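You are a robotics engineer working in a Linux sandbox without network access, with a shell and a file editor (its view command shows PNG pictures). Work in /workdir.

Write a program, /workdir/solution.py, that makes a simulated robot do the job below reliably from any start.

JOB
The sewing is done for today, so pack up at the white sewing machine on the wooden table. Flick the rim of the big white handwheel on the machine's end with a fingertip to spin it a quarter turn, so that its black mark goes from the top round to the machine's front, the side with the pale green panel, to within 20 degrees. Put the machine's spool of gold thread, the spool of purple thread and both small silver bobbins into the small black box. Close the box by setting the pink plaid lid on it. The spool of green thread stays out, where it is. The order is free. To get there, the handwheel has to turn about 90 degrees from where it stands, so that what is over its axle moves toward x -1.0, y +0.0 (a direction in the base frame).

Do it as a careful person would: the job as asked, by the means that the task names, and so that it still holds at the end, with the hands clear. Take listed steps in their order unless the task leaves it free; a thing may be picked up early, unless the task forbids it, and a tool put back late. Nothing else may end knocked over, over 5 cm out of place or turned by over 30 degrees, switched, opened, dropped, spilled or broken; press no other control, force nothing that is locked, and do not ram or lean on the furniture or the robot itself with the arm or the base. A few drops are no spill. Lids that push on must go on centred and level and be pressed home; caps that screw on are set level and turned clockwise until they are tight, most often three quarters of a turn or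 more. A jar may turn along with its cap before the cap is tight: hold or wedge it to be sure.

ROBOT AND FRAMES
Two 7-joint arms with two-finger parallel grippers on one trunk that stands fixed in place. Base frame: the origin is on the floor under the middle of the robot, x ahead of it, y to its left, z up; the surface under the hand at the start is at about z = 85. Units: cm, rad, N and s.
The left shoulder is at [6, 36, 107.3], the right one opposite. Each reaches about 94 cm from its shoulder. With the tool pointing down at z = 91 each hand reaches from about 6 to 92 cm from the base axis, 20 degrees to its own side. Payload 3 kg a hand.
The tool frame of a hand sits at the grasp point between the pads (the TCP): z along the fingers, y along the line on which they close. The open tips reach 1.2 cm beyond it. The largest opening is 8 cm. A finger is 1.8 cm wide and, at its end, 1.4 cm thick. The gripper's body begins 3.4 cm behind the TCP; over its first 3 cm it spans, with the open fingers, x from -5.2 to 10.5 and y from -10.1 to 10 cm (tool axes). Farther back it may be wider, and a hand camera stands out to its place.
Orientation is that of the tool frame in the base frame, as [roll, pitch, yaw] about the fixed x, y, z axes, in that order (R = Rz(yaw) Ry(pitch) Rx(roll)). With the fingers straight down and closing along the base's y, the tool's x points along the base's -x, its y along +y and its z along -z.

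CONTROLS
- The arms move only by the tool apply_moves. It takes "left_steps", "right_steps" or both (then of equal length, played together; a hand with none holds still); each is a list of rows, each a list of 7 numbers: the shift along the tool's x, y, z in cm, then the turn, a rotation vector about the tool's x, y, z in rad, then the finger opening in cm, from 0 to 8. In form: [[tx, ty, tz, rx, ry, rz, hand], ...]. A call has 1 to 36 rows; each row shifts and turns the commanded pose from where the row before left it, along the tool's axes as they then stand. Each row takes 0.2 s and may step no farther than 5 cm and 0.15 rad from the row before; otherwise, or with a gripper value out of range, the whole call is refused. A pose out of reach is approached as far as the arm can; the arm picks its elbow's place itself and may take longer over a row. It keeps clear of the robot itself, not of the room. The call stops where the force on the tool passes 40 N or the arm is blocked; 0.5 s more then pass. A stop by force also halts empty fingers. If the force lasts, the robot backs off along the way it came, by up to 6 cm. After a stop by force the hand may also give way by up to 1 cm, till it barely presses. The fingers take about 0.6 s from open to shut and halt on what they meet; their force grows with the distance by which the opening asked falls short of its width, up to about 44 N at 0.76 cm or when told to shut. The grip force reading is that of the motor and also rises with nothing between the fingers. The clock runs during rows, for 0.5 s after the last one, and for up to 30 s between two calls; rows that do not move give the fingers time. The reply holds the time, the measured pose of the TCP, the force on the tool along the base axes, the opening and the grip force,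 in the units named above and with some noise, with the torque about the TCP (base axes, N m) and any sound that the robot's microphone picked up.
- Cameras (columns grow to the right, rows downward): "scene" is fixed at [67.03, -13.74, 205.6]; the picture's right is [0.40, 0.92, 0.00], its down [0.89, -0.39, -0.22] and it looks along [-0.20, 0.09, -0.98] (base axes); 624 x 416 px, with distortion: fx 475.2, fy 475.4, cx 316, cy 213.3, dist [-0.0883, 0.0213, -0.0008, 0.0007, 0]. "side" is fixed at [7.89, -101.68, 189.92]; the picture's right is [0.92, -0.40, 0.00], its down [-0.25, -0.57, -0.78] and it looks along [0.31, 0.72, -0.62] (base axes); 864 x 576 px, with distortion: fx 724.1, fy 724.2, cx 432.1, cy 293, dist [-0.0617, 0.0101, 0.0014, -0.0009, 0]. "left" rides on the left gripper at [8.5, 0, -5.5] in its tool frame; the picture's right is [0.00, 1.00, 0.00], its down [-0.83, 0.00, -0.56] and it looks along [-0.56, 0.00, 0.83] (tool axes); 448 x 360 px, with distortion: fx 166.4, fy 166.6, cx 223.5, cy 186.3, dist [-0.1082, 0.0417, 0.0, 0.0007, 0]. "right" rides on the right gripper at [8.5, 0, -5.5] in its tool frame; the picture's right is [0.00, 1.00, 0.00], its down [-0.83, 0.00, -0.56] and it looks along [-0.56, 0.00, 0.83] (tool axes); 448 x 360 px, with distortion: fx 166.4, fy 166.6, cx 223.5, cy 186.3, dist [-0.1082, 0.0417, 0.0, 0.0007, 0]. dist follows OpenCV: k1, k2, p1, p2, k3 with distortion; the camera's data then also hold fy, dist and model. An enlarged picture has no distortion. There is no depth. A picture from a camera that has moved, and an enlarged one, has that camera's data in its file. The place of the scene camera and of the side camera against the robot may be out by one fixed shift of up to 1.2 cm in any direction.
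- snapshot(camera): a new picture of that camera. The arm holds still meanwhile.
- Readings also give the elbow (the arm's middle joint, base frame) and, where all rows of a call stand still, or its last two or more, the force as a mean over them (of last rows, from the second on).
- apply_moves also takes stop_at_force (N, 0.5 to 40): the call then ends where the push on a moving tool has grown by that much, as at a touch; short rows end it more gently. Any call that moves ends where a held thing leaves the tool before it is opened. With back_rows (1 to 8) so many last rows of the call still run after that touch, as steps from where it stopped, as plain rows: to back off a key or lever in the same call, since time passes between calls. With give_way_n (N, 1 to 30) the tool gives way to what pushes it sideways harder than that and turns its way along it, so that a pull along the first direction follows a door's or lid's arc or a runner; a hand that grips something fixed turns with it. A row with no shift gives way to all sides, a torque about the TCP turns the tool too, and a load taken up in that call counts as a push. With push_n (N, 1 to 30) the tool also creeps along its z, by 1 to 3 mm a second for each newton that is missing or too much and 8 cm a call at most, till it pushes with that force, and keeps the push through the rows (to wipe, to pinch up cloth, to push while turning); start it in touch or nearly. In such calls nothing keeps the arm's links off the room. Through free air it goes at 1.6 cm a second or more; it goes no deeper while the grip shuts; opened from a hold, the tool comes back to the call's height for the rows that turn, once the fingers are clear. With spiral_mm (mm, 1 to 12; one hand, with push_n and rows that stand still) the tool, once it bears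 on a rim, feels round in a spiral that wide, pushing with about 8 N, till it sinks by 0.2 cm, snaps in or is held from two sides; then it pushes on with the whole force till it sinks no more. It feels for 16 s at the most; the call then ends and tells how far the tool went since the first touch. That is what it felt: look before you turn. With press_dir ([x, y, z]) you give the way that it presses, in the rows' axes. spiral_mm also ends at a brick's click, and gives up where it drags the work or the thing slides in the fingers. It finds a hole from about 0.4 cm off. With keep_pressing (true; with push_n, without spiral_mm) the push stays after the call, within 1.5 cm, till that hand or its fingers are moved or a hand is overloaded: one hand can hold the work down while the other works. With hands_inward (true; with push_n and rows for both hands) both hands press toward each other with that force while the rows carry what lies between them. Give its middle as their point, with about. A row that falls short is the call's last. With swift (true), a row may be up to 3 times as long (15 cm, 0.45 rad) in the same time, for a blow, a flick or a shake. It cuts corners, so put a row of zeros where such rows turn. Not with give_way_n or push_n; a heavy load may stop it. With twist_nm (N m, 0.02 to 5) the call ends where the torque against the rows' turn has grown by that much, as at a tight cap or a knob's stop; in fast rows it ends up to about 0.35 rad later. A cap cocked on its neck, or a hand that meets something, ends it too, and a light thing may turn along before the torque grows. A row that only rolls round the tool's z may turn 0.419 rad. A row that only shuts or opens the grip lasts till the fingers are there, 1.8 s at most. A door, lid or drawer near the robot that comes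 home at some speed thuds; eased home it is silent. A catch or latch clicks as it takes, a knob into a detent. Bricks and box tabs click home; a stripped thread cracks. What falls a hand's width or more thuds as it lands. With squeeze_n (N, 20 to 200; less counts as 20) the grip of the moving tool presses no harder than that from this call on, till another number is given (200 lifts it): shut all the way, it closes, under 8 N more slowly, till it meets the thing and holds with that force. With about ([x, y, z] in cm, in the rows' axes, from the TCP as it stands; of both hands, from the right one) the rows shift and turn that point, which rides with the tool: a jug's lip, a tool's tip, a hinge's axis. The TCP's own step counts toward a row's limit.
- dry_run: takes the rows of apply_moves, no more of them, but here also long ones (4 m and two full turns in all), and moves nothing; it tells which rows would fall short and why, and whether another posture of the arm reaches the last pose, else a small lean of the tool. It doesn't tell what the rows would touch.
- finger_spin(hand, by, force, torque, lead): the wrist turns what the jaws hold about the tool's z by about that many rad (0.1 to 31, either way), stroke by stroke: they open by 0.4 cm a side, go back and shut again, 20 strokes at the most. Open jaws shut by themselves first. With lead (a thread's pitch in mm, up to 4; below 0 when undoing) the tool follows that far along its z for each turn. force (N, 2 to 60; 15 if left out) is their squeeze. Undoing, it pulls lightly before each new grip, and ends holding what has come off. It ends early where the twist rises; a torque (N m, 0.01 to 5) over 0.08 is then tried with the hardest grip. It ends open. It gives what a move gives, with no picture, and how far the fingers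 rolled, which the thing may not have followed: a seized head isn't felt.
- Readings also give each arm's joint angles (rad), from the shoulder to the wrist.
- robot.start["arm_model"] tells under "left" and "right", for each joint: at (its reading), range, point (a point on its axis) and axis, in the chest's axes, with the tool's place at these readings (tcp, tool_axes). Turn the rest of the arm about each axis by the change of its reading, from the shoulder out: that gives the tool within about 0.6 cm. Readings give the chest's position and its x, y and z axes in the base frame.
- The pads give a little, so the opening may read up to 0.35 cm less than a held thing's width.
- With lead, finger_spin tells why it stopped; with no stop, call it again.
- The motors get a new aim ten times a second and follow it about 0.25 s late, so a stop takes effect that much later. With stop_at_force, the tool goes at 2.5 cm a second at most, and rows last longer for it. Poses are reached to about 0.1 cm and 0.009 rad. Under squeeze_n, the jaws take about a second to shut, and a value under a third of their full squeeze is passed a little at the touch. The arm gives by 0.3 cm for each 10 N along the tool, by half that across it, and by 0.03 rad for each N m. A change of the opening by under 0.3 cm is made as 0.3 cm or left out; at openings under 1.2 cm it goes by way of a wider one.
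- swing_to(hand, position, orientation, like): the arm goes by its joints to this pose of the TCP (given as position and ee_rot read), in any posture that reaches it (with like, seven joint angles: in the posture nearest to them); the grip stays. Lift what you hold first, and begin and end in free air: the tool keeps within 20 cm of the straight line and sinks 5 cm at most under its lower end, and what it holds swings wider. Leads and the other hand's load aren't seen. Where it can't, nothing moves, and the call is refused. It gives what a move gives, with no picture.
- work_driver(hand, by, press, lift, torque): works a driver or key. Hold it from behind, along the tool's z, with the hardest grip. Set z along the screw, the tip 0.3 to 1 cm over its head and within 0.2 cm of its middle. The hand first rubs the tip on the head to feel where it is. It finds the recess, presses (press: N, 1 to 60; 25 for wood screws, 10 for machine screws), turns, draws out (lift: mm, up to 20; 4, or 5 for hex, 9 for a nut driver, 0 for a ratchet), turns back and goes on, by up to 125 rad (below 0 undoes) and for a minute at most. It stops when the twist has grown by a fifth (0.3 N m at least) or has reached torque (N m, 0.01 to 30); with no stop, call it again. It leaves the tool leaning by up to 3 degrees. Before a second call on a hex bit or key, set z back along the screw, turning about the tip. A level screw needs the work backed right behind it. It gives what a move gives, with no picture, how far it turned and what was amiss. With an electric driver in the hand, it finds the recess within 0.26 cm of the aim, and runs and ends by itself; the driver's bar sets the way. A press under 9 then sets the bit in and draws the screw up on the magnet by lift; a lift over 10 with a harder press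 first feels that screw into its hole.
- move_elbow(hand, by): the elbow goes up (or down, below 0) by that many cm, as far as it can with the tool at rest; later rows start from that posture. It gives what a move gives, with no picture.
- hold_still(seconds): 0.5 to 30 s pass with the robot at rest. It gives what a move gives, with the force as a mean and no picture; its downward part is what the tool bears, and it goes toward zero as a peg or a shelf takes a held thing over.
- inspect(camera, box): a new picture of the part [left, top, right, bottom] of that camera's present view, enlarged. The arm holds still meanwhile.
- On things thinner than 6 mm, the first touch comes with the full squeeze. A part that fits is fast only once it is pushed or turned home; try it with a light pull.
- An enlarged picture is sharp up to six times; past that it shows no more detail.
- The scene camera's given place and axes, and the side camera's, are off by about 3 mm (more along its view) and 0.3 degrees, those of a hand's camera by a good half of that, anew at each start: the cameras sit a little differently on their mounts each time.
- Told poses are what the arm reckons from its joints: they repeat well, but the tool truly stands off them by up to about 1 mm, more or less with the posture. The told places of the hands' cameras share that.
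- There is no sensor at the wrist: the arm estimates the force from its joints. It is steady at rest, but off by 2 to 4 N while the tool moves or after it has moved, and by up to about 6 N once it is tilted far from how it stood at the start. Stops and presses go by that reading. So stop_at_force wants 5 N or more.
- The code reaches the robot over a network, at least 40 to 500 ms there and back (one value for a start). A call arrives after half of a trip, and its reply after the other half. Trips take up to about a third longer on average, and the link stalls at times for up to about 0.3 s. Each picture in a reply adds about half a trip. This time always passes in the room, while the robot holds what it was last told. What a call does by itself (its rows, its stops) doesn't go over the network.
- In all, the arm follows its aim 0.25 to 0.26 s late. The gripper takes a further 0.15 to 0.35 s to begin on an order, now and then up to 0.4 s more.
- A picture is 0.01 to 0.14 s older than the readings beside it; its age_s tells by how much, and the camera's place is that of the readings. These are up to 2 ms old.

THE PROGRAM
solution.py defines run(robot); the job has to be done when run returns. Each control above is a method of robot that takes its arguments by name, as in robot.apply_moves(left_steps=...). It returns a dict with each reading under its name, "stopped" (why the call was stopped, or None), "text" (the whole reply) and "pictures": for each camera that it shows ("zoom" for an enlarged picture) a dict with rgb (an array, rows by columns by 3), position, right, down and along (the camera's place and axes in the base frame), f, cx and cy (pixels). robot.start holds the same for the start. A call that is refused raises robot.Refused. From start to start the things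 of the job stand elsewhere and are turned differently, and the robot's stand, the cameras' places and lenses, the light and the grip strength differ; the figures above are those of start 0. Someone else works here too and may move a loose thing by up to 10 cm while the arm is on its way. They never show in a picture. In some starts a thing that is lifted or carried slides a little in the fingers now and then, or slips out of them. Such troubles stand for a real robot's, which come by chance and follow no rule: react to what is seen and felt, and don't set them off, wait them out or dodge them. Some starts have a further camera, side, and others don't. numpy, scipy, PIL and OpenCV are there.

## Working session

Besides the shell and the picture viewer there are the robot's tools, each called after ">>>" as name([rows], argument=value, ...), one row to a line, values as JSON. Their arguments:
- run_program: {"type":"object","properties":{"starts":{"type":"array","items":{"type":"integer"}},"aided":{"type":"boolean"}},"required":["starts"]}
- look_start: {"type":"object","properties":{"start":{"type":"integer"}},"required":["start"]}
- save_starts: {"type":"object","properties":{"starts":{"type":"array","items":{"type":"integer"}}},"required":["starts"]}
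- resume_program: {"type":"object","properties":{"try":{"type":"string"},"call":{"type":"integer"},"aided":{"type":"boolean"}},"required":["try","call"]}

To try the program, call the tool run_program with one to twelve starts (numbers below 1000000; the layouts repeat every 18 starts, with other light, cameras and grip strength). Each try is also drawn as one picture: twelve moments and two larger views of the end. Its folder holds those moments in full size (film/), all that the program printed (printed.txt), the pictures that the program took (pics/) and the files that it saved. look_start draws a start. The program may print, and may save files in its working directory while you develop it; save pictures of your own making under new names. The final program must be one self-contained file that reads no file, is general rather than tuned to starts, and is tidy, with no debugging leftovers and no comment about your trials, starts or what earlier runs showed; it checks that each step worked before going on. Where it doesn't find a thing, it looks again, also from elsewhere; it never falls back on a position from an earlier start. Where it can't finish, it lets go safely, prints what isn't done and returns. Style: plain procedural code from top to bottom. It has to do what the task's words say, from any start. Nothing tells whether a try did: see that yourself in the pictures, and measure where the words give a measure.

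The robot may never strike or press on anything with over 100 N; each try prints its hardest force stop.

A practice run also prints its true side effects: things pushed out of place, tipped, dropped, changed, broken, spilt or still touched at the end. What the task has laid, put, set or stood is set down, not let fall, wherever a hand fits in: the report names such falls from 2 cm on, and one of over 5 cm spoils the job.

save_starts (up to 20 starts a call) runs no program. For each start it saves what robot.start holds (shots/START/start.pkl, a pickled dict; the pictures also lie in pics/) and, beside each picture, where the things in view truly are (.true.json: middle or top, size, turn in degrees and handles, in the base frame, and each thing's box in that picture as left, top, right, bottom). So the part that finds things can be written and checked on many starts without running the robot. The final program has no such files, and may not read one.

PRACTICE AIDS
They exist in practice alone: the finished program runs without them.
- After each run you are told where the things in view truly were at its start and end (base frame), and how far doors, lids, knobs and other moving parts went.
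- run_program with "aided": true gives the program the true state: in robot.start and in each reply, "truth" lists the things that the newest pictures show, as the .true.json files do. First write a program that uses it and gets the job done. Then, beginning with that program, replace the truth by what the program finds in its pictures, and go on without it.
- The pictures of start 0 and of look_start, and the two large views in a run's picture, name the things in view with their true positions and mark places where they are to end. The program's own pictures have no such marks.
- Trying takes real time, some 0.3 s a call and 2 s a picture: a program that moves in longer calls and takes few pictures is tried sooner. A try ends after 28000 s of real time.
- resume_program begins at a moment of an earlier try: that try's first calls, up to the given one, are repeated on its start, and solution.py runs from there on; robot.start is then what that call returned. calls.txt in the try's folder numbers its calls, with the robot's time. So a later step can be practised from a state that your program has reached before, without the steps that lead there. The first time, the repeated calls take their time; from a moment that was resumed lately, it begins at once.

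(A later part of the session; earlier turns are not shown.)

View /workdir/v/a.png

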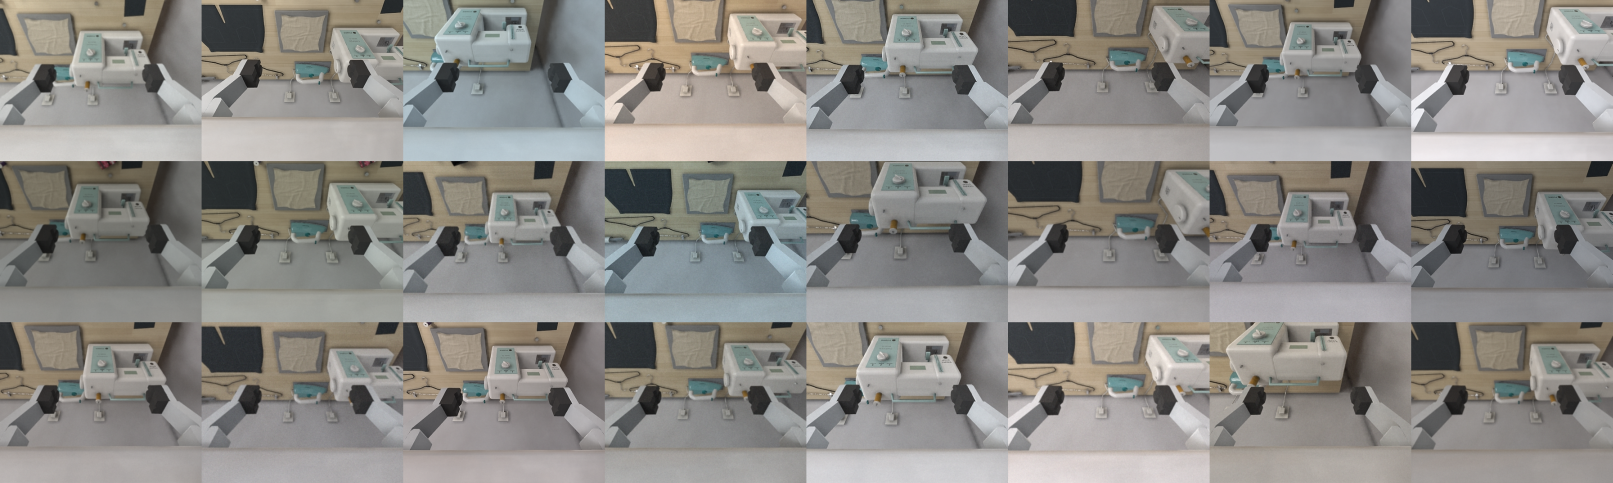

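```bash
cd /workdir && ls && cat build.sh && wc -l src/* && cat src/1_motion.py
```

```text
build.sh
dev
dump.py
logsheet.py
mont.py
pics
runs
sheet.py
shots
solution.py
src
start0
v
#!/bin/bash
cd /workdir
if [ "$1" = final ]; then cat src/[1-8]_*.py | grep -v '#DEV' > solution.py; else cat src/[1-9]_*.py > solution.py; fi
python -c "import ast;ast.parse(open('solution.py').read())" && python -m pyflakes solution.py 2>/dev/null; wc -l solution.py
  353 src/1_motion.py
  135 src/2_pictures.py
   99 src/3_recognise.py
  173 src/4_looking.py
  448 src/5_job.py
   47 src/9_dev.py
 1255 total
"""Pack up at the sewing machine: flick the handwheel, box the spools and bobbins, put the lid on.

Lengths are in cm and angles in rad. A pose of a hand is [x, y, z, yaw, lean_x, lean_y]: the fingers
point down, turned by yaw (0: the camera is on the robot's side), and the fingertips then lean
along the lean vector. Everything is found with the two hand cameras.
"""
import cv2
import numpy as np
from scipy import ndimage, optimize
from scipy.spatial.transform import Rotation

HANDS = ("left", "right")
UP = np.array([0.0, 0.0, 1.0])
TABLE = 85.0
TIP = 1.2                       # the fingertips' reach beyond the TCP
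HOVER = 99.0                    # TCP height for looking and for travel over the table

SIZE = {"box": np.array([8.8, 6.0, 5.2]), "lid": np.array([9.6, 6.8, 2.4]),
        "spool": np.array([2.6, 2.6, 4.2]), "bobbin": np.array([2.0, 2.0, 1.2])}
THREADS = ("gold", "purple", "green")
RIM = TABLE + SIZE["box"][2]
BOX_FLOOR = TABLE + 0.4
BOX_INSIDE = np.array([4.1, 2.7])
SEATED_LID = RIM + 0.6 - SIZE["lid"][2]
HANG = {"bobbin": 1.4, "spool": 4.1, "lid": 2.3}        # from the TCP down to the foot of a held thing
LEANS = [0, 0.2, -0.2, 0.3, -0.35, 0.42, -0.55, -0.7]
SURVEY_PLACES = [(38, 18, 138), (46, 26, 134), (34, 12, 126)]

# The machine's front faces -x. Its parts are given from the middle of the handwheel.
WHEEL_RADIUS, WHEEL_HALF_WIDTH, WHEEL_HEIGHT = 3.5, 0.9, 24.0
SPOOL_PIN = np.array([2.5, 8.1, 5.5])
MACHINE_PARTS = [([-9.7, 1.0, -24], [7.6, 40.2, 5.5]), ([-12.0, 7.3, -4.5], [-9.7, 12.3, 1.0]),
                 ([-11.3, 26.0, -11], [-9.7, 38.0, 3.0]), ([1.8, 12.5, 5.5], [3.2, 31.0, 9.4]),
                 ([-3.4, 4.7, 5.5], [-2.6, 5.5, 6.6]), ([-3.5, -0.9, -3.5], [3.5, 1.0, 3.5])]
WALL, ELBOW_LIMIT = 55.0, 48.0      # how far to the left of the wheel the hand and the elbow may go

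# A finger's half width and thickness at distances from its tip.
FINGER_FROM_TIP = [0.0, 1.0, 1.8, 2.5, 3.3, 4.6]
FINGER_THICKNESS = [1.36, 1.36, 1.42, 1.85, 2.43, 2.43]
FINGER_HALF_WIDTH = [0.92, 0.92, 0.92, 0.95, 1.03, 1.03]

STEPS = {"wheel": "the handwheel's quarter turn", "bobbin": "both bobbins into the box", "gold": "the gold spool into the box",
         "purple": "the purple spool into the box", "lid": "the lid onto the box"}

job = {}


# ---------------------------------------------------------------- geometry

def turn(vector):
    return Rotation.from_rotvec(np.array(vector, float)).as_matrix()


def wrap(angle, period=2 * np.pi):
    return (angle + period / 2) % period - period / 2


def heading(angle):
    return np.array([np.cos(angle), np.sin(angle)])


def make_pose(position, yaw=0.0, lean=(0.0, 0.0)):
    return np.array([*position, yaw, *lean], float)


def shifted(pose, shift):
    return pose + np.r_[shift, 0, 0, 0]


def at_height(pose, z):
    return shifted(pose, UP * (z - pose[2]))


def lean_axes(lean):
    return turn([lean[1], -lean[0], 0])


def tool_axes(pose):
    return lean_axes(pose[4:]) @ turn(UP * pose[3]) @ np.diag([-1.0, 1.0, -1.0])


def pose_of(position, axes, near):
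    """The pose with these tool axes, its yaw counted on from one near it."""
    along = axes[:, 2]
    lean = heading(np.arctan2(along[1], along[0])) * np.arctan2(np.hypot(*along[:2]), -along[2])
    level = lean_axes(lean).T @ axes
    return make_pose(position, near + wrap(np.arctan2(-level[1, 0], -level[0, 0]) - near), lean)


def shape_of(kind):
    return "spool" if kind in THREADS else kind


def size_of(kind):
    return SIZE[shape_of(kind)]


def grid(*values):
    return np.stack(np.meshgrid(*values, indexing="ij"), -1).reshape(-1, len(values))


# ---------------------------------------------------------------- moving the hands

def measured(hand):
    axes = Rotation.from_euler("xyz", job["reply"][hand + "_ee_rot"]).as_matrix()
    return pose_of(job["reply"][hand + "_position"], axes, job["aim"][hand][3])


def steps_through(hand, goals, step, step_angle=0.13):
    """The poses from where the hand is through the goals, no more than a step apart."""
    poses = [job["aim"][hand]]
    for goal in goals:
        change = goal - poses[-1]
        steps = max(np.linalg.norm(change[:3]) / step, (abs(change[3]) + np.linalg.norm(change[4:])) / step_angle)
        poses += list(np.linspace(poses[-1], goal, max(1, int(np.ceil(steps))) + 1)[1:])
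    return poses


def move(hand, *goals, step=4.0, **options):
    """Take the hand in straight lines through the poses. True if it got there without a stop."""
    poses, rows = steps_through(hand, goals, step), []
    for before, after in zip(poses, poses[1:]):
        axes = tool_axes(before)
        twist = Rotation.from_matrix(axes.T @ tool_axes(after)).as_rotvec()
        rows.append([*(axes.T @ (after - before)[:3]).tolist(), *twist.tolist(), job["opening"][hand]])
    for first in range(0, len(rows), 36):
        job["reply"] = job["robot"].apply_moves(**{hand + "_steps": rows[first:first + 36]}, **options)
        job["aim"][hand], job["settled"] = poses[min(first + 36, len(rows))], False
        miss = measured(hand) - job["aim"][hand]
        if job["reply"]["stopped"] or np.linalg.norm(miss[:3]) > 0.6 or np.linalg.norm(miss[3:]) > 0.05:
            job["aim"][hand] = measured(hand)
            if "stop_at_force" not in options: print("   MOVE FAILED", hand, job["reply"]["time"], miss[:3].round(1), goals[-1].round(1), "elbow", job["reply"][hand + "_elbow"], (job["reply"]["stopped"] or "")[28:80])  #DEV
            return False
        job["aim"][hand] = job["aim"][hand] + 0.3 * miss
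    return True


def feel_toward(hand, goal, force=7.0):
    """Move slowly and stop at a touch. True if nothing was touched."""
    return move(hand, goal, step=0.5, stop_at_force=force)


def rise(hand, z=HOVER):
    return move(hand, at_height(job["aim"][hand], max(z, job["aim"][hand][2])))


def set_fingers(hand, opening, squeeze=20):
    """Drive the fingers to an opening and return the width that they reach."""
    job["opening"][hand] = float(opening)
    rows = [[0, 0, 0, 0, 0, 0, float(opening)]]
    job["reply"] = job["robot"].apply_moves(**{hand + "_steps": rows}, squeeze_n=squeeze)
    return grip_width(hand)


def grip_width(hand):
    return job["reply"][hand + "_grip_width"]


# ---------------------------------------------------------------- reach and clearance

def arm_frames(hand, joints):
    """The TCP, the tool's axes, and a point on and the direction of each joint's axis."""
    model = job["arm_model"][hand]
    rotation, shift, points, axes = np.eye(3), job["chest"].copy(), [], []
    for point, axis, angle in zip(model["point"], model["axis"], np.subtract(joints, model["at"])):
        points.append(rotation @ point + shift)
        axes.append(rotation @ axis)
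        joint = turn(axes[-1] * angle)
        rotation, shift = joint @ rotation, joint @ (shift - points[-1]) + points[-1]
    return (rotation @ model["tcp"] + shift, rotation @ np.transpose(model["tool_axes"]),
            np.array(points), np.array(axes))


def solve_arm(hand, pose, joints):
    """Joint angles near the given ones that reach the pose, or None."""
    low, high = np.transpose(job["arm_model"][hand]["range"])
    low, high = low + [0.1, 0.1, 0.1, 0.65, 0.1, 0.1, 0.1], high - 0.1
    joints, goal_axes = np.array(joints, float), tool_axes(pose)
    for _ in range(40):
        tcp, axes, points, directions = arm_frames(hand, joints)
        error = np.r_[(pose[:3] - tcp) / 30, Rotation.from_matrix(goal_axes @ axes.T).as_rotvec()]
        if np.linalg.norm(error) < 0.004:
            return joints if low[6] + 0.05 < joints[6] < high[6] - 0.05 else None
        jacobian = np.vstack([np.cross(directions, tcp - points).T / 30, directions.T])
        weighted = np.array([1, 1, 1, 1, 1, 1, 6.0])[:, None] * jacobian.T
        change = weighted @ np.linalg.solve(jacobian @ weighted + 0.002 * np.eye(6), error)
        joints = np.clip(joints + change * min(1, 0.4 / np.abs(change).max()), low, high)
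    return None


def finger_points(opening):
    """Points on the two fingers, in the tool frame."""
    return np.array([[x * half, side * (opening / 2 + out * thick), TIP - depth]
                     for depth, thick, half in zip(FINGER_FROM_TIP, FINGER_THICKNESS, FINGER_HALF_WIDTH)
                     for x in (-1, 0, 1) for side in (-1, 1) for out in (0, 1)])


def body_points():
    """Points on the gripper's body, its two cameras and the wrist, in the tool frame."""
    return np.vstack([grid(np.linspace(-2.6, 2.6, 4), np.linspace(-10.2, 10.2, 15), [-3.4]),
                      grid([-3.3, 3.3], np.linspace(-10.3, 10.3, 11), [-6, -9.5]),
                      grid([-5.2, -4], np.linspace(-4.6, 4.6, 7), [-3.4, -6, -9]),
                      grid([7, 8.8, 10.5], [-2.2, 0, 2.2], [-4.0]), grid([11.4], [-2.2, 0, 2.2], [-6.2, -8.5]),
                      grid([-3.9, 0, 3.9], [-3.9, 0, 3.9], [-12, -16, -20])])


def distance_to_block(points, middle, yaw, half):
    outside = np.abs((points - middle) @ turn(UP * yaw)) - half
    return np.linalg.norm(np.maximum(outside, 0), axis=1) + np.minimum(outside.max(axis=1), 0)


def distance_to_machine(points):
    return np.min([distance_to_block(points, job["wheel"] + np.add(low, high) / 2, 0, np.subtract(high, low) / 2)
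                   for low, high in MACHINE_PARTS], axis=0)


def distance_to_things(points, skip=None):
    distance = np.full(len(points), 99.0)
    for thing in job["things"]:
        if thing is not skip:
            half = size_of(thing["kind"]) / 2
            distance = np.minimum(distance, distance_to_block(points, thing["at"] + UP * half[2], thing["yaw"], half))
    return distance


def hand_clearance(pose, opening, skip=None):
    body = pose[:3] + body_points() @ tool_axes(pose).T
    points = np.vstack([body, pose[:3] + finger_points(opening) @ tool_axes(pose).T])
    return min(distance_to_machine(points).min(), distance_to_things(points, skip).min(),
               body[:, 2].min() - TABLE, job["wheel"][1] + WALL - body[:, 1].max())


def arm_clearance(hand, poses):
    """The least distance of wrist and forearm from the machine at these poses; -99 if one is out of reach."""
    joints, yaw, least = np.array(job["reply"][hand + "_joint angles"]), job["aim"][hand][3], 99.0
    for pose in poses:
        joints[6] += pose[3] - yaw
        joints, yaw = solve_arm(hand, pose, joints), pose[3]
        if joints is None:
            return -99.0
        _, axes, points, _ = arm_frames(hand, joints)
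        forearm, wrist = np.linspace(points[3], points[4], 6), points[6] - np.outer([6, 12, 17], axes[:, 2])
        least = min(least, distance_to_machine(forearm).min() - 6.5, distance_to_machine(wrist).min() - 4.7)
    return least


def path_clearance(hand, goals, opening):
    poses = steps_through(hand, goals, 5.0, 0.3)[1:]
    return min(arm_clearance(hand, poses), *[hand_clearance(pose, opening) for pose in poses])


def plan_travel(hand, goal):
    """The poses of a clear way to the goal, or None."""
    start, opening = job["aim"][hand], job["opening"][hand]
    needed = min(2.0, hand_clearance(start, opening) - 0.2, hand_clearance(goal, opening) - 0.2)
    best, best_clearance = None, min(0.5, needed)
    for height in (min(max(start[2], goal[2]), 108), 122, 129):
        lifted, above = at_height(start, max(start[2], height)), at_height(goal, max(goal[2], height))
        middle = [min(job["wheel"][0] - 29, 48), np.clip((start[1] + goal[1]) / 2, -20, 15), height]
        for way in ([], [np.r_[above[:3], start[3:]]], [np.r_[lifted[:3], goal[3:]]],
                    [np.r_[middle, start[3:]], np.r_[middle, goal[3:]]]):
            poses = [start, lifted] + way + [above, goal]
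            poses = [after for before, after in zip(poses, poses[1:]) if np.abs(after - before).max() > 0.02]
            clearance = path_clearance(hand, poses or [goal], opening)
            if clearance >= needed:
                return poses or [goal]
            if clearance > best_clearance:
                best, best_clearance = poses, clearance
    return best


def follow(hand, way):
    """Go along a way in stages, lifting the elbow whenever it swings out toward the wall. True if it got there."""
    poses = steps_through(hand, way, 3.9, 0.125)[1:]
    while poses:
        room = job["wheel"][1] + ELBOW_LIMIT - job["reply"][hand + "_elbow"][1]
        if room < 5:
            job["reply"] = job["robot"].move_elbow(hand=hand, by=8)
            print("   elbow", round(room, 1), "->", round(job["wheel"][1] + ELBOW_LIMIT - job["reply"][hand + "_elbow"][1], 1), job["reply"]["stopped"] or "")  #DEV
        count = max(4, int(room))
        if not move(hand, *poses[:count]):
            return False
        poses = poses[count:]
    return True


def park_pose(hand):
    return make_pose([38, 36 if hand == "left" else -40, 142])


def park(hand):
    """Take the hand up to its own side. If the arm sticks on the way, it swings there in its first posture."""
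    goal = park_pose(hand)
    way = plan_travel(hand, goal)
    if way is not None:
        follow(hand, way)
    if np.linalg.norm(job["aim"][hand][:3] - goal[:3]) > 4:
        print("   SWING", hand, job["aim"][hand].round(1), way is None)  #DEV
        rise(hand, 106)
        try:
            job["reply"] = job["robot"].swing_to(hand=hand, position=goal[:3].tolist(), orientation=[np.pi, 0, np.pi],
                                                 like=job["first posture"][hand])
        except job["robot"].Refused:
            return
        job["aim"][hand] = goal
        job["aim"][hand] = measured(hand)


def travel(hand, goal):
    """Go to a pose by a clear way, with the other hand out of the way. True if it got there."""
    other = HANDS[hand == "left"]
    if np.linalg.norm(job["aim"][other][:3] - park_pose(other)[:3]) > 4:
        park(other)
    way = plan_travel(hand, goal)
    if way is not None and follow(hand, way):
        return True
    print("   TRAVEL FAILED", hand, goal.round(1), way is None)  #DEV
    park(hand)
    way = plan_travel(hand, goal)
    return way is not None and follow(hand, way)


def yaws_for(hand, yaw, period):
    """The yaws equal to this one by the period that lie in the wrist's range, nearest first."""
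    low, high = (-4.4, 1.8) if hand == "left" else (-1.8, 4.4)
    yaws = [yaw + count * period for count in range(-40, 41) if low < yaw + count * period < high]
    return sorted(yaws, key=lambda option: abs(option - job["aim"][hand][3]))


def choose_way(hand, options, opening, skip=None, wanted=1.2):
    """Of several runs of poses, the first with the wanted clearance, or else the clearest that is safe."""
    best, best_clearance = None, 0.15
    for poses in options:
        clearance = min(hand_clearance(pose, opening, skip) for pose in poses)
        if clearance > best_clearance:
            clearance = min(clearance, arm_clearance(hand, poses))
        if clearance >= wanted:
            return poses
        if clearance > best_clearance:
            best, best_clearance = poses, clearance + 0.1
    return best


def strain(hand, place):
    """Over 1 where a place is too near the hand's shoulder, too far from it or too far on the other side."""
    shoulder = job["chest"] + job["arm_model"][hand]["point"][0]
    crossing = max(-place[1] * np.sign(shoulder[1]), 0)
    return max(abs(np.linalg.norm((place - shoulder)[:2]) - 54) / 20, (crossing / 19) ** 2)


def hands_for(*places):
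    """The hands, with the one first that reaches these places most easily."""
    return sorted(HANDS, key=lambda hand: max(strain(hand, place) for place in places))
```

```bash
cd /workdir && cat src/2_pictures.py src/3_recognise.py
```

```text
# ---------------------------------------------------------------- pictures

def lens_of(hand):
    """The hand's camera, with its place and axes in the tool frame."""
    picture, pose = job["reply"]["pictures"][hand], measured(hand)
    axes = tool_axes(pose)
    return {"f": picture["f"], "centre": np.array([picture["cx"], picture["cy"]]), "dist": picture["dist"],
            "size": np.array(picture["rgb"].shape[1::-1]), "mount": (picture["position"] - pose[:3]) @ axes,
            "axes": np.array([picture["right"], picture["down"], picture["along"]]) @ axes}


def look(hand, point, half):
    """An enlarged picture from the hand's camera of what lies within about half of the point."""
    if not job["settled"]:
        job["reply"], job["settled"] = job["robot"].hold_still(seconds=0.5), True
    lens, pose = job["lens"][hand], measured(hand)
    x, y, depth = lens["axes"] @ (tool_axes(pose).T @ (point - pose[:3]) - lens["mount"])
    depth = max(depth, 3.0)
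    spread = min((x * x + y * y) / depth ** 2, 2.0)
    middle = lens["centre"] + lens["f"] * np.array([x, y]) / depth * np.polyval([*lens["dist"][1::-1], 1], spread)
    reach = lens["size"] * np.clip(lens["f"] * half / depth / lens["size"][1], 1 / 12, 0.495)
    middle = np.clip(middle, reach, lens["size"] - reach)
    box = [int(edge) for edge in (*(middle - reach), *(middle + reach))]
    reply = job["robot"].inspect(camera=hand, box=box)
    log_picture(hand, point, reply)  #DEV
    return prepared(reply["pictures"]["zoom"], pose[:3] + tool_axes(pose) @ lens["mount"], depth)


def prepared(picture, position, depth):
    """A picture made ready for fitting. Edges within the lid's plaid pattern get a low weight."""
    rgb, scale = np.float32(picture["rgb"]) / 255, picture["f"] / depth
    hue, saturation, value = np.moveaxis(cv2.cvtColor(rgb, cv2.COLOR_RGB2HSV), -1, 0)
    pink = ndimage.binary_opening((np.abs(hue - 343) < 17) & (saturation > 0.35) & (value > 0.15))
    near_pink = ndimage.distance_transform_edt(~pink) < 1.2 * scale if pink.any() else pink
    plaid = ndimage.distance_transform_edt(near_pink) > 1.4 * scale + 1
    return {"rgb": rgb, "lab": cv2.cvtColor(rgb, cv2.COLOR_RGB2Lab) * np.float32([1, 1.5, 1.5]),
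            "pink": np.float32(pink), "weight": 1 - 0.6 * plaid, "edges": {},
            "position": position, "f": picture["f"], "centre": [picture["cx"], picture["cy"]],
            "axes": np.array([picture["right"], picture["down"], picture["along"]])}


def project(picture, points):
    seen = (points - picture["position"]) @ picture["axes"].T
    return picture["centre"] + picture["f"] * seen[..., :2] / np.maximum(seen[..., 2:], 0.1)


def in_view(picture, points, border=4):
    pixels = project(picture, points)
    return ((pixels > border) & (pixels < np.subtract(picture["rgb"].shape[1::-1], border))).all(axis=-1)


def sample(image, pixels, mode="constant"):
    flat = pixels.reshape(-1, 2)
    return ndimage.map_coordinates(image, flat.T[::-1], order=1, mode=mode).reshape(pixels.shape[:-1])


def colours_at(picture, points):
    pixels = project(picture, points)
    return np.stack([sample(picture["rgb"][..., channel], pixels, "nearest") for channel in range(3)], -1)


def edge_map(picture, blur):
    """The colour edge at each pixel as a complex number: its strength from 0 to 1 and twice its direction."""
    blur = max(1.0, round(blur * 2) / 2)
    if blur not in picture["edges"]:
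        image = cv2.GaussianBlur(picture["lab"], (0, 0), blur)
        squares = ((2.5 * blur * (np.gradient(image, axis=1) + 1j * np.gradient(image, axis=0))) ** 2).sum(axis=2)
        contrast = np.sqrt(np.abs(squares)) + 1e-3
        picture["edges"][blur] = picture["weight"] * squares / contrast / (contrast + 12)
    return picture["edges"][blur]


# ---------------------------------------------------------------- fitting outlines

def border(half, count):
    """Points round a circle of this radius or a rectangle of these half sides, and the outward normals."""
    if np.isscalar(half):
        normals = np.c_[heading(np.arange(count) * 2 * np.pi / count).T, np.zeros(count)]
        return normals * half, normals
    normals = np.repeat([[1.0, 0, 0], [0, 1, 0], [-1, 0, 0], [0, -1, 0]], count // 4, axis=0)
    along = np.tile(np.linspace(-0.88, 0.88, count // 4), 4)[:, None]
    return (normals + along * np.cross(UP, normals)) * [*half, 0], normals


def prism(half, near, far=None, weight=1.0):
    """The outline of a cylinder or block: at one height on the camera's side and at another, if any, beyond.

    An outline has rows of a point, the direction of the edge, the outward normal,
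    and the weights on the near and on the far side with the rise between the two.
    """
    points, normals = border(half, 64)
    extras = np.tile([weight / 64, weight / 64 * (far is not None), (far or near) - near], (64, 1))
    return np.stack([points + near * UP, np.cross(UP, normals), normals, extras], axis=1)


def line(start, end, weight):
    return np.array([[point, np.subtract(end, start), UP, [weight / 8, weight / 8, 0]]
                     for point in np.linspace(start, end, 8)])


def outline_scores(picture, outline, places, frames, blur):
    """How well the picture's edges follow an outline at each of several places and frames of axes."""
    edges = edge_map(picture, blur * picture["f"] / np.linalg.norm(places - picture["position"], axis=1).mean())
    points, tangents, normals, extras = np.swapaxes(outline, 0, 1)
    beyond = (((picture["position"] - places)[:, None] @ frames - points) * normals).sum(axis=-1) < 0
    points = points + (beyond * extras[:, 2])[..., None] * UP
    pixels, ahead = [project(picture, places[:, None] + local @ np.swapaxes(frames, 1, 2))
                     for local in (points, points + 0.01 * tangents)]
    agreement = -(sample(edges, pixels) * np.exp(-2j * np.angle((ahead - pixels) @ [1, 1j]))).real
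    return (agreement * np.where(beyond, extras[:, 1], extras[:, 0])).sum(axis=1)


def best_pose(picture, outline, places, frames, blur):
    scores = np.array([outline_scores(picture, outline, places, frame[None], blur) for frame in frames])
    which, where = np.unravel_index(scores.argmax(), scores.shape)
    return places[where], frames[which]


def fit_outline(picture, outline, place, frame, free, blurs=(0.08, 0.04)):
    """Shift and turn an outline along the free ones of its six axes till it fits. Gives place, frame and score."""
    units = np.diag([1, 1, 1, 0.2, 0.2, 0.2])[list(free)]
    change = np.zeros(len(free))

    def moved(change):
        return place + frame @ (change @ units)[:3], frame @ turn((change @ units)[3:])

    for blur in blurs:
        simplex = change + blur * np.eye(len(free) + 1, len(free), -1)
        best = optimize.minimize(
            lambda change: -outline_scores(picture, outline, *[part[None] for part in moved(change)], blur)[0],
            change, method="Nelder-Mead", options={"initial_simplex": simplex, "xatol": blur / 8, "fatol": 1})
        change = best.x
    return *moved(change), -best.fun


# ---------------------------------------------------------------- recognising things

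OUTLINES = {
    "box": prism((4.37, 2.98), 0, 5.15),
    "lid": prism((4.75, 3.35), 0, 2.35),
    "spool": np.vstack([prism(1.3, 4.0, 4.2, 0.7), prism(0.33, 4.2, 4.2, 0.2), prism(1.13, 0.25, None, 0.3)]),
    "bobbin": np.vstack([prism(0.975, 1.15, 1.2), prism(0.975, 0, None, 0.3)]),
    "wheel": prism(3.55, -0.7, 0.8),
    "open fingers": np.vstack([line(np.multiply(start, [1, side, 1]), np.multiply(end, [1, side, 1]), 1 / 6)
                               for side in (-1, 1) for start, end in (([0.82, 4.96, -0.33], [0.82, 4.96, 0.92]),
                                                                      ([0.82, 4.25, 1.05], [0.82, 5.3, 1.05]),
                                                                      ([0.6, 4.92, -0.48], [-0.8, 4.92, -0.48]))])}
LEAST_SCORE = {"box": 0.33, "lid": 0.33, "spool": 0.22, "bobbin": 0.25}


def hsv_at(picture, points):
    """Hue in degrees, saturation and value at these points."""
    colours = colours_at(picture, points)
    return np.moveaxis(cv2.cvtColor(colours.reshape(-1, 1, 3), cv2.COLOR_RGB2HSV).reshape(colours.shape), -1, 0)


def ring_at(places, radius, height, count=8):
    return np.asarray(places)[..., None, :] + border(radius, count)[0] + UP * height


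def is_pink(picture, points):
    return sample(picture["pink"], project(picture, points)) > 0.5


def has_colours_of(picture, shape, places):
    """Which of these places show the colours that the top of this shape would have there."""
    radius, top = SIZE[shape][1] / 2, SIZE[shape][2]
    inner = ring_at(places, 0.65 * radius, top, 8 if radius < 2 else 24)
    if shape == "lid":
        return is_pink(picture, inner).mean(axis=-1) > 0.25
    _, saturation, value = hsv_at(picture, inner)
    if shape == "box":
        black = value < 0.17 * np.percentile(picture["rgb"][::4, ::4, 0], 85)
        return (black.mean(axis=-1) > 0.2) & (is_pink(picture, inner).mean(axis=-1) < 0.1)
    _, outer_saturation, outer_value = hsv_at(picture, ring_at(places, radius + 0.5, top))
    middle, plain = hsv_at(picture, places + UP * top)[2], np.median(value, axis=-1)
    if shape == "spool":
        return (np.median(saturation, axis=-1) < 0.3) & (plain > 0.2) & (np.ptp(value, axis=-1) < 0.6 * plain)
    apart = (outer_saturation - saturation > 0.03) | (value > 1.5 * outer_value)
    return (apart.mean(axis=-1) > 0.6) & (np.ptp(value, axis=-1) < 0.5 * plain) & (middle > 0.75 * plain)


def thread_colour(picture, place):
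    """The colour of the thread on a standing spool, or "spool" if its top hides the thread."""
    eye = picture["position"] - place
    aside = np.linalg.norm(eye[:2])
    seen_below = 4.0 - 0.2 * (eye[2] - 4.0) / max(aside - 1.3, 0.01)
    if seen_below < 1.5:
        return "spool"
    spots = grid(np.arctan2(eye[1], eye[0]) + np.linspace(-0.7, 0.7, 5), np.linspace(0.3, 0.7, 3) * seen_below)
    colour = np.median(colours_at(picture, place + np.c_[1.15 * heading(spots[:, 0]).T, spots[:, 1]]), axis=0)
    red, green, blue = colour / np.median(colours_at(picture, ring_at(place, 0.8, 4.2)), axis=0)
    if blue > 1.1 * green:
        return "purple"
    if green > 1.05 * red:
        return "green"
    return "gold" if red > 1.4 * blue else "spool"


def clearest(things):
    """The things by their scores, without those that overlap a clearer one."""
    kept = []
    for thing in sorted(things, key=lambda thing: -thing["score"]):
        if all(np.linalg.norm(thing["at"] - other["at"]) > 0.75 * size_of(thing["kind"])[1] for other in kept):
            kept.append(thing)
    return kept


def sightings(picture, shape, around, radius):
    """The things of a shape that stand level with a place and within a radius of it, the clearest first."""
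    size, outline = SIZE[shape], OUTLINES[shape]
    step, yaws, free = (0.2, [0.0], (0, 1)) if size[0] < 4 else (0.4, np.arange(30) * np.pi / 30, (0, 1, 5))
    places = around + grid(*[np.arange(-radius, radius + 0.01, step)] * 2, [0])
    places = places[in_view(picture, places + UP * size[2], 12)]
    places = places[has_colours_of(picture, shape, places)] if len(places) else places
    if not len(places):
        return []
    frames = [turn(UP * yaw) for yaw in yaws]
    scores = np.array([outline_scores(picture, outline[::4], places, frame[None], 0.6 * step) for frame in frames]) * 4
    found = []
    for _ in range(5):
        which, where = np.unravel_index(scores.argmax(), scores.shape)
        if scores[which, where] < 0.7 * LEAST_SCORE[shape]:
            break
        place, frame, _ = fit_outline(picture, outline, places[where], frames[which], free, [step / 2])
        nearby = place + grid(*[np.linspace(-2.5, 2.5, 21) * step] * 2, [0])
        place, frame, score = fit_outline(picture, outline, *best_pose(picture, outline, nearby, [frame], 0.06), free, [0.04])
        scores[:, np.linalg.norm(places - places[where], axis=1) < 0.9] = 0
        if score > LEAST_SCORE[shape] and has_colours_of(picture, shape, place):
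            found.append({"kind": thread_colour(picture, place) if shape == "spool" else shape, "at": place,
                          "yaw": np.arctan2(frame[1, 0], frame[0, 0]), "score": score})
    return clearest(found)
```

```bash
cd /workdir && cat src/4_looking.py
```

```text
# ---------------------------------------------------------------- looking for things

def things_of(kind):
    return [thing for thing in job["things"] if thing["kind"] == kind]


def forget(thing):
    job["things"] = [other for other in job["things"] if other is not thing]


def calibrate(hand):
    """Find how far the hand's camera sits from its told place, by looking at the open fingers. True if seen."""
    picture, outline = look(hand, measured(hand)[:3], 6), OUTLINES["open fingers"]
    pose = measured(hand)
    places = pose[:3] + grid(*[np.arange(-0.75, 0.76, 0.15)] * 3)
    place, axes, score = fit_outline(picture, outline, *best_pose(picture, outline, places, [tool_axes(pose)], 0.1), range(3))
    if score > 0.4:
        job["lens"][hand]["mount"] += (pose[:3] - place) @ axes
    print("   calib", hand, job["lens"][hand]["mount"].round(2), round(score, 2))  #DEV
    return score > 0.4


def gold_on_pin(hand):
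    """The spool of gold thread as seen on top of the machine from where the hand is, or None."""
    level = TABLE + WHEEL_HEIGHT + SPOOL_PIN[2]
    picture = look(hand, np.array([78, 12, level]), 34)
    places = grid(np.arange(55, 105, 0.4), np.arange(-25, 50, 0.4), [level]).reshape(125, -1, 3)
    hue, saturation, _ = hsv_at(picture, places + 2 * UP)
    blobs, count = ndimage.label((np.abs(hue - 38) < 14) & (saturation > 0.55) & in_view(picture, places + 2 * UP))
    for label in sorted(range(1, count + 1), key=lambda label: abs(np.log((blobs == label).sum() / 90)))[:4]:
        middle = places[blobs == label].mean(axis=0)
        for spool in sightings(look(hand, middle + 2 * UP, 6), "spool", middle, 3):
            if spool["kind"] == "gold":
                return spool
    return None


def find_gold_on_pin():
    """Look for the gold spool on the machine from one high place after another."""
    for hand, place in (("left", [42, 14, 138]), ("right", [42, -8, 138]), ("left", [48, 28, 140])):
        other = HANDS[hand == "left"]
        move(other, at_height(job["aim"][other], max(job["aim"][other][2], 135)), park_pose(other))
        spool = move(hand, make_pose(place, 0, [0.45, 0])) and gold_on_pin(hand)
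        if spool:
            return spool
    return None


def search(hands=HANDS):
    """Look over the table from high up, from other places each time, and list the things that stand on it."""
    x, y, z = SURVEY_PLACES[job["searches"] % len(SURVEY_PLACES)]
    job["searches"] += 1
    tiles = []
    for hand in hands:
        if travel(hand, make_pose([x, y if hand == "left" else -y, z])):
            for tile in grid([-39, -19], [-42, -14, 8, 32]):
                if len(hands) == 1 or (tile[1] > 0) == (hand == "left"):
                    middle = np.r_[job["wheel"][:2] + tile, TABLE]
                    tiles.append((look(hand, middle, 16), middle))
    job["things"] = [thing for thing in job["things"] if thing["at"][2] > TABLE + 20]
    for shape, most, least_score in (("box", 1, 0.35), ("lid", 1, 0.35), ("spool", 3, 0.42), ("bobbin", 2, 0.35)):
        seen = [dict(thing, score=thing["score"] + 0.2 * (thing["kind"] in THREADS))
                for picture, middle in tiles for thing in sightings(picture, shape, middle, 23)
                if thing["score"] > least_score and stands_free(thing)]
        job["things"] += clearest(seen)[:most]
    log_search()  #DEV


def stands_free(thing, skip=None):
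    """False for what is seen on the machine, in the box or on a thing that is known already."""
    place = thing["at"][None] + 0.6 * UP
    return distance_to_things(place, skip)[0] > 0.5 and (place[0, 2] > TABLE + 20 or distance_to_machine(place)[0] > 0.5)


def look_again(hand, thing):
    """Look closely at a thing, or round about if it has moved, and note where it is. True if it is seen."""
    kind, size = thing["kind"], size_of(thing["kind"])
    for half, radius, least_score in ((size[0] / 2 + 2.5, 2, 0.37), (14, 13, 0.42)):
        picture = look(hand, thing["at"] + 0.7 * size[2] * UP, half)
        for seen in sightings(picture, shape_of(kind), thing["at"], radius):
            if radius < 5 and seen["kind"] == "spool":
                seen["kind"] = kind
            clear = seen["score"] > least_score or thing["at"][2] > TABLE + 20
            if clear and kind in (seen["kind"], "spool") and (radius < 5 or stands_free(seen, thing)):
                log_seen(thing, seen)  #DEV
                thing.update(seen, yaw=thing["yaw"] + wrap(seen["yaw"] - thing["yaw"], np.pi))
                if kind == "box" and radius < 5:
                    note_contents(picture, thing)
                return True
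    print("   GONE", kind, thing["at"].round(1), job["reply"]["time"])  #DEV
    forget(thing)
    return False


def note_contents(picture, box):
    """List what stands in the box. Bobbins that a spool now hides are kept from the look before."""
    floor, items = box["at"] + UP * (BOX_FLOOR - TABLE), []
    for shape in ("spool", "bobbin"):
        for item in sightings(picture, shape, floor, 3.8):
            place = (item["at"] - floor) @ turn(UP * box["yaw"])
            if (np.abs(place[:2]) < BOX_INSIDE - 0.6).all() and all(
                    np.linalg.norm(place - other["at"]) > 1.6 for other in items):
                items.append({"kind": shape, "at": place})
    spools = [item for item in items if item["kind"] == "spool"]
    if spools and len(items) - len(spools) < packed("bobbin"):
        side = np.sign(np.cos(box["yaw"] - job["contents yaw"]))
        items = spools + [dict(item, at=item["at"] * side) for item in job["contents"] if item["kind"] == "bobbin"]
    job["contents"], job["contents yaw"] = items, box["yaw"]


def packed(shape):
    """How many bobbins or spools the box held at the last look."""
    return sum(item["kind"] == shape for item in job["contents"])


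def in_hand(hand, kind):
    """The foot and the axes of a thing between the fingers, in the tool frame, or None if it is not seen there."""
    pose, shape = measured(hand), shape_of(kind)
    picture = look(hand, pose[:3] + tool_axes(pose)[:, 2] * (0 if kind == "lid" else 1.5), 7 if kind == "lid" else 3.5)
    pose, outline, free, lowest = measured(hand), OUTLINES[shape], (0, 1, 2, 4), -1.6
    if kind == "lid":
        length, width = np.array([4.75, 3.35]) * min(grip_width(hand) / SIZE["lid"][1], 1)
        outline = np.vstack([prism((length, width), 0, 2.35), line([-length, -3, 2.35], [-length, 3, 2.35], 0.15)])
        free, lowest = (0, 1, 2, 4, 5), -0.9
    level = tool_axes(pose) @ np.diag([-1.0, 1.0, -1.0])
    places = pose[:3] + grid(np.arange(-1.6, 1.61, 0.1), [-0.1, 0, 0.1], np.arange(lowest, 0.61, 0.1) - HANG[shape]) @ level.T
    frames = [level @ turn([0, pitch, 0]) for pitch in np.arange(-0.24, 0.25, 0.08)]
    place, frame, score = fit_outline(picture, outline, *best_pose(picture, outline[::2], places, frames, 0.08),
                                      free, (0.08, 0.04, 0.04))
    log_held(hand, kind, place, frame, score)  #DEV
    if score < (0.38 if kind == "lid" else 0.3):
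        return None
    return {"at": (place - pose[:3]) @ tool_axes(pose), "axes": tool_axes(pose).T @ frame}


def box_in_place(hand, box):
    """True if the box's wall on the camera's side is still where it was seen."""
    picture, hand_yaw = look(hand, box["at"] + 3 * UP, 6.5), job["aim"][hand][3]
    yaw = hand_yaw + wrap(box["yaw"] - hand_yaw, np.pi / 2)
    near, side = (4.35, 2.97) if abs(wrap(yaw - box["yaw"], np.pi)) < 0.5 else (2.97, 4.35)
    wall = np.vstack([line([-near, 0.4 - side, 0], [-near, side - 0.4, 0], 0.4)]
                     + [line([-near, end, 0.3], [-near, end, 2.6], 0.3) for end in (-side, side)])
    places = box["at"] + grid(*[np.arange(-0.3, 0.31, 0.1)] * 2, [0])
    log_wall(box, outline_scores(picture, wall, places, turn(UP * yaw)[None], 0.08).max())  #DEV
    return outline_scores(picture, wall, places, turn(UP * yaw)[None], 0.08).max() > 0.28


def lid_is_on(hand, box):
    """True if the lid is seen to sit level and right down on the box."""
    picture, outline = look(hand, box["at"] + 4 * UP, 7.5), OUTLINES["lid"]
    places = box["at"] + grid(*[np.arange(-1.2, 1.21, 0.15)] * 2, SEATED_LID - TABLE + np.arange(0, 2.1, 0.5))
    place, frame, score = fit_outline(picture, outline, *best_pose(picture, outline, places, [turn(UP * box["yaw"])], 0.1),
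                                      range(6), (0.15, 0.08, 0.04))
    print("   lid on: z %.2f tilt %.3f score %.2f" % (place[2] - SEATED_LID, np.arccos(frame[2, 2]), score), (place - box["at"])[:2].round(1))  #DEV
    return score > 0.42 and abs(place[2] - SEATED_LID) < 0.35 and frame[2, 2] > np.cos(0.07)


def see_wheel():
    """Note where the handwheel is. Gives its mark's angle from the top toward the front, or None."""
    picture, outline = look("right", job["wheel"], 6), OUTLINES["wheel"]
    places = job["wheel"] + grid(np.arange(-1.8, 1.81, 0.15), np.arange(-0.9, 0.91, 0.3), np.arange(-0.6, 0.61, 0.15))
    place, _, score = fit_outline(picture, outline, *best_pose(picture, outline, places, [turn([np.pi / 2, 0, 0])], 0.1), range(3))
    angles = np.radians(np.arange(360))
    spokes = np.c_[-np.sin(angles), np.zeros(360), np.cos(angles)] * np.array([2.3, 2.6, 2.9])[:, None, None]
    value = hsv_at(picture, place + spokes - [0, WHEEL_HALF_WIDTH, 0])[2].mean(axis=0)
    mark = np.exp(1j * angles[value < 0.6 * np.median(value)])
    log_wheel(place, score, mark)  #DEV
    if score < 0.25 or not 2 < len(mark) < 20:
        return None
    job["wheel"] = place
    return np.angle(mark.sum())
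```

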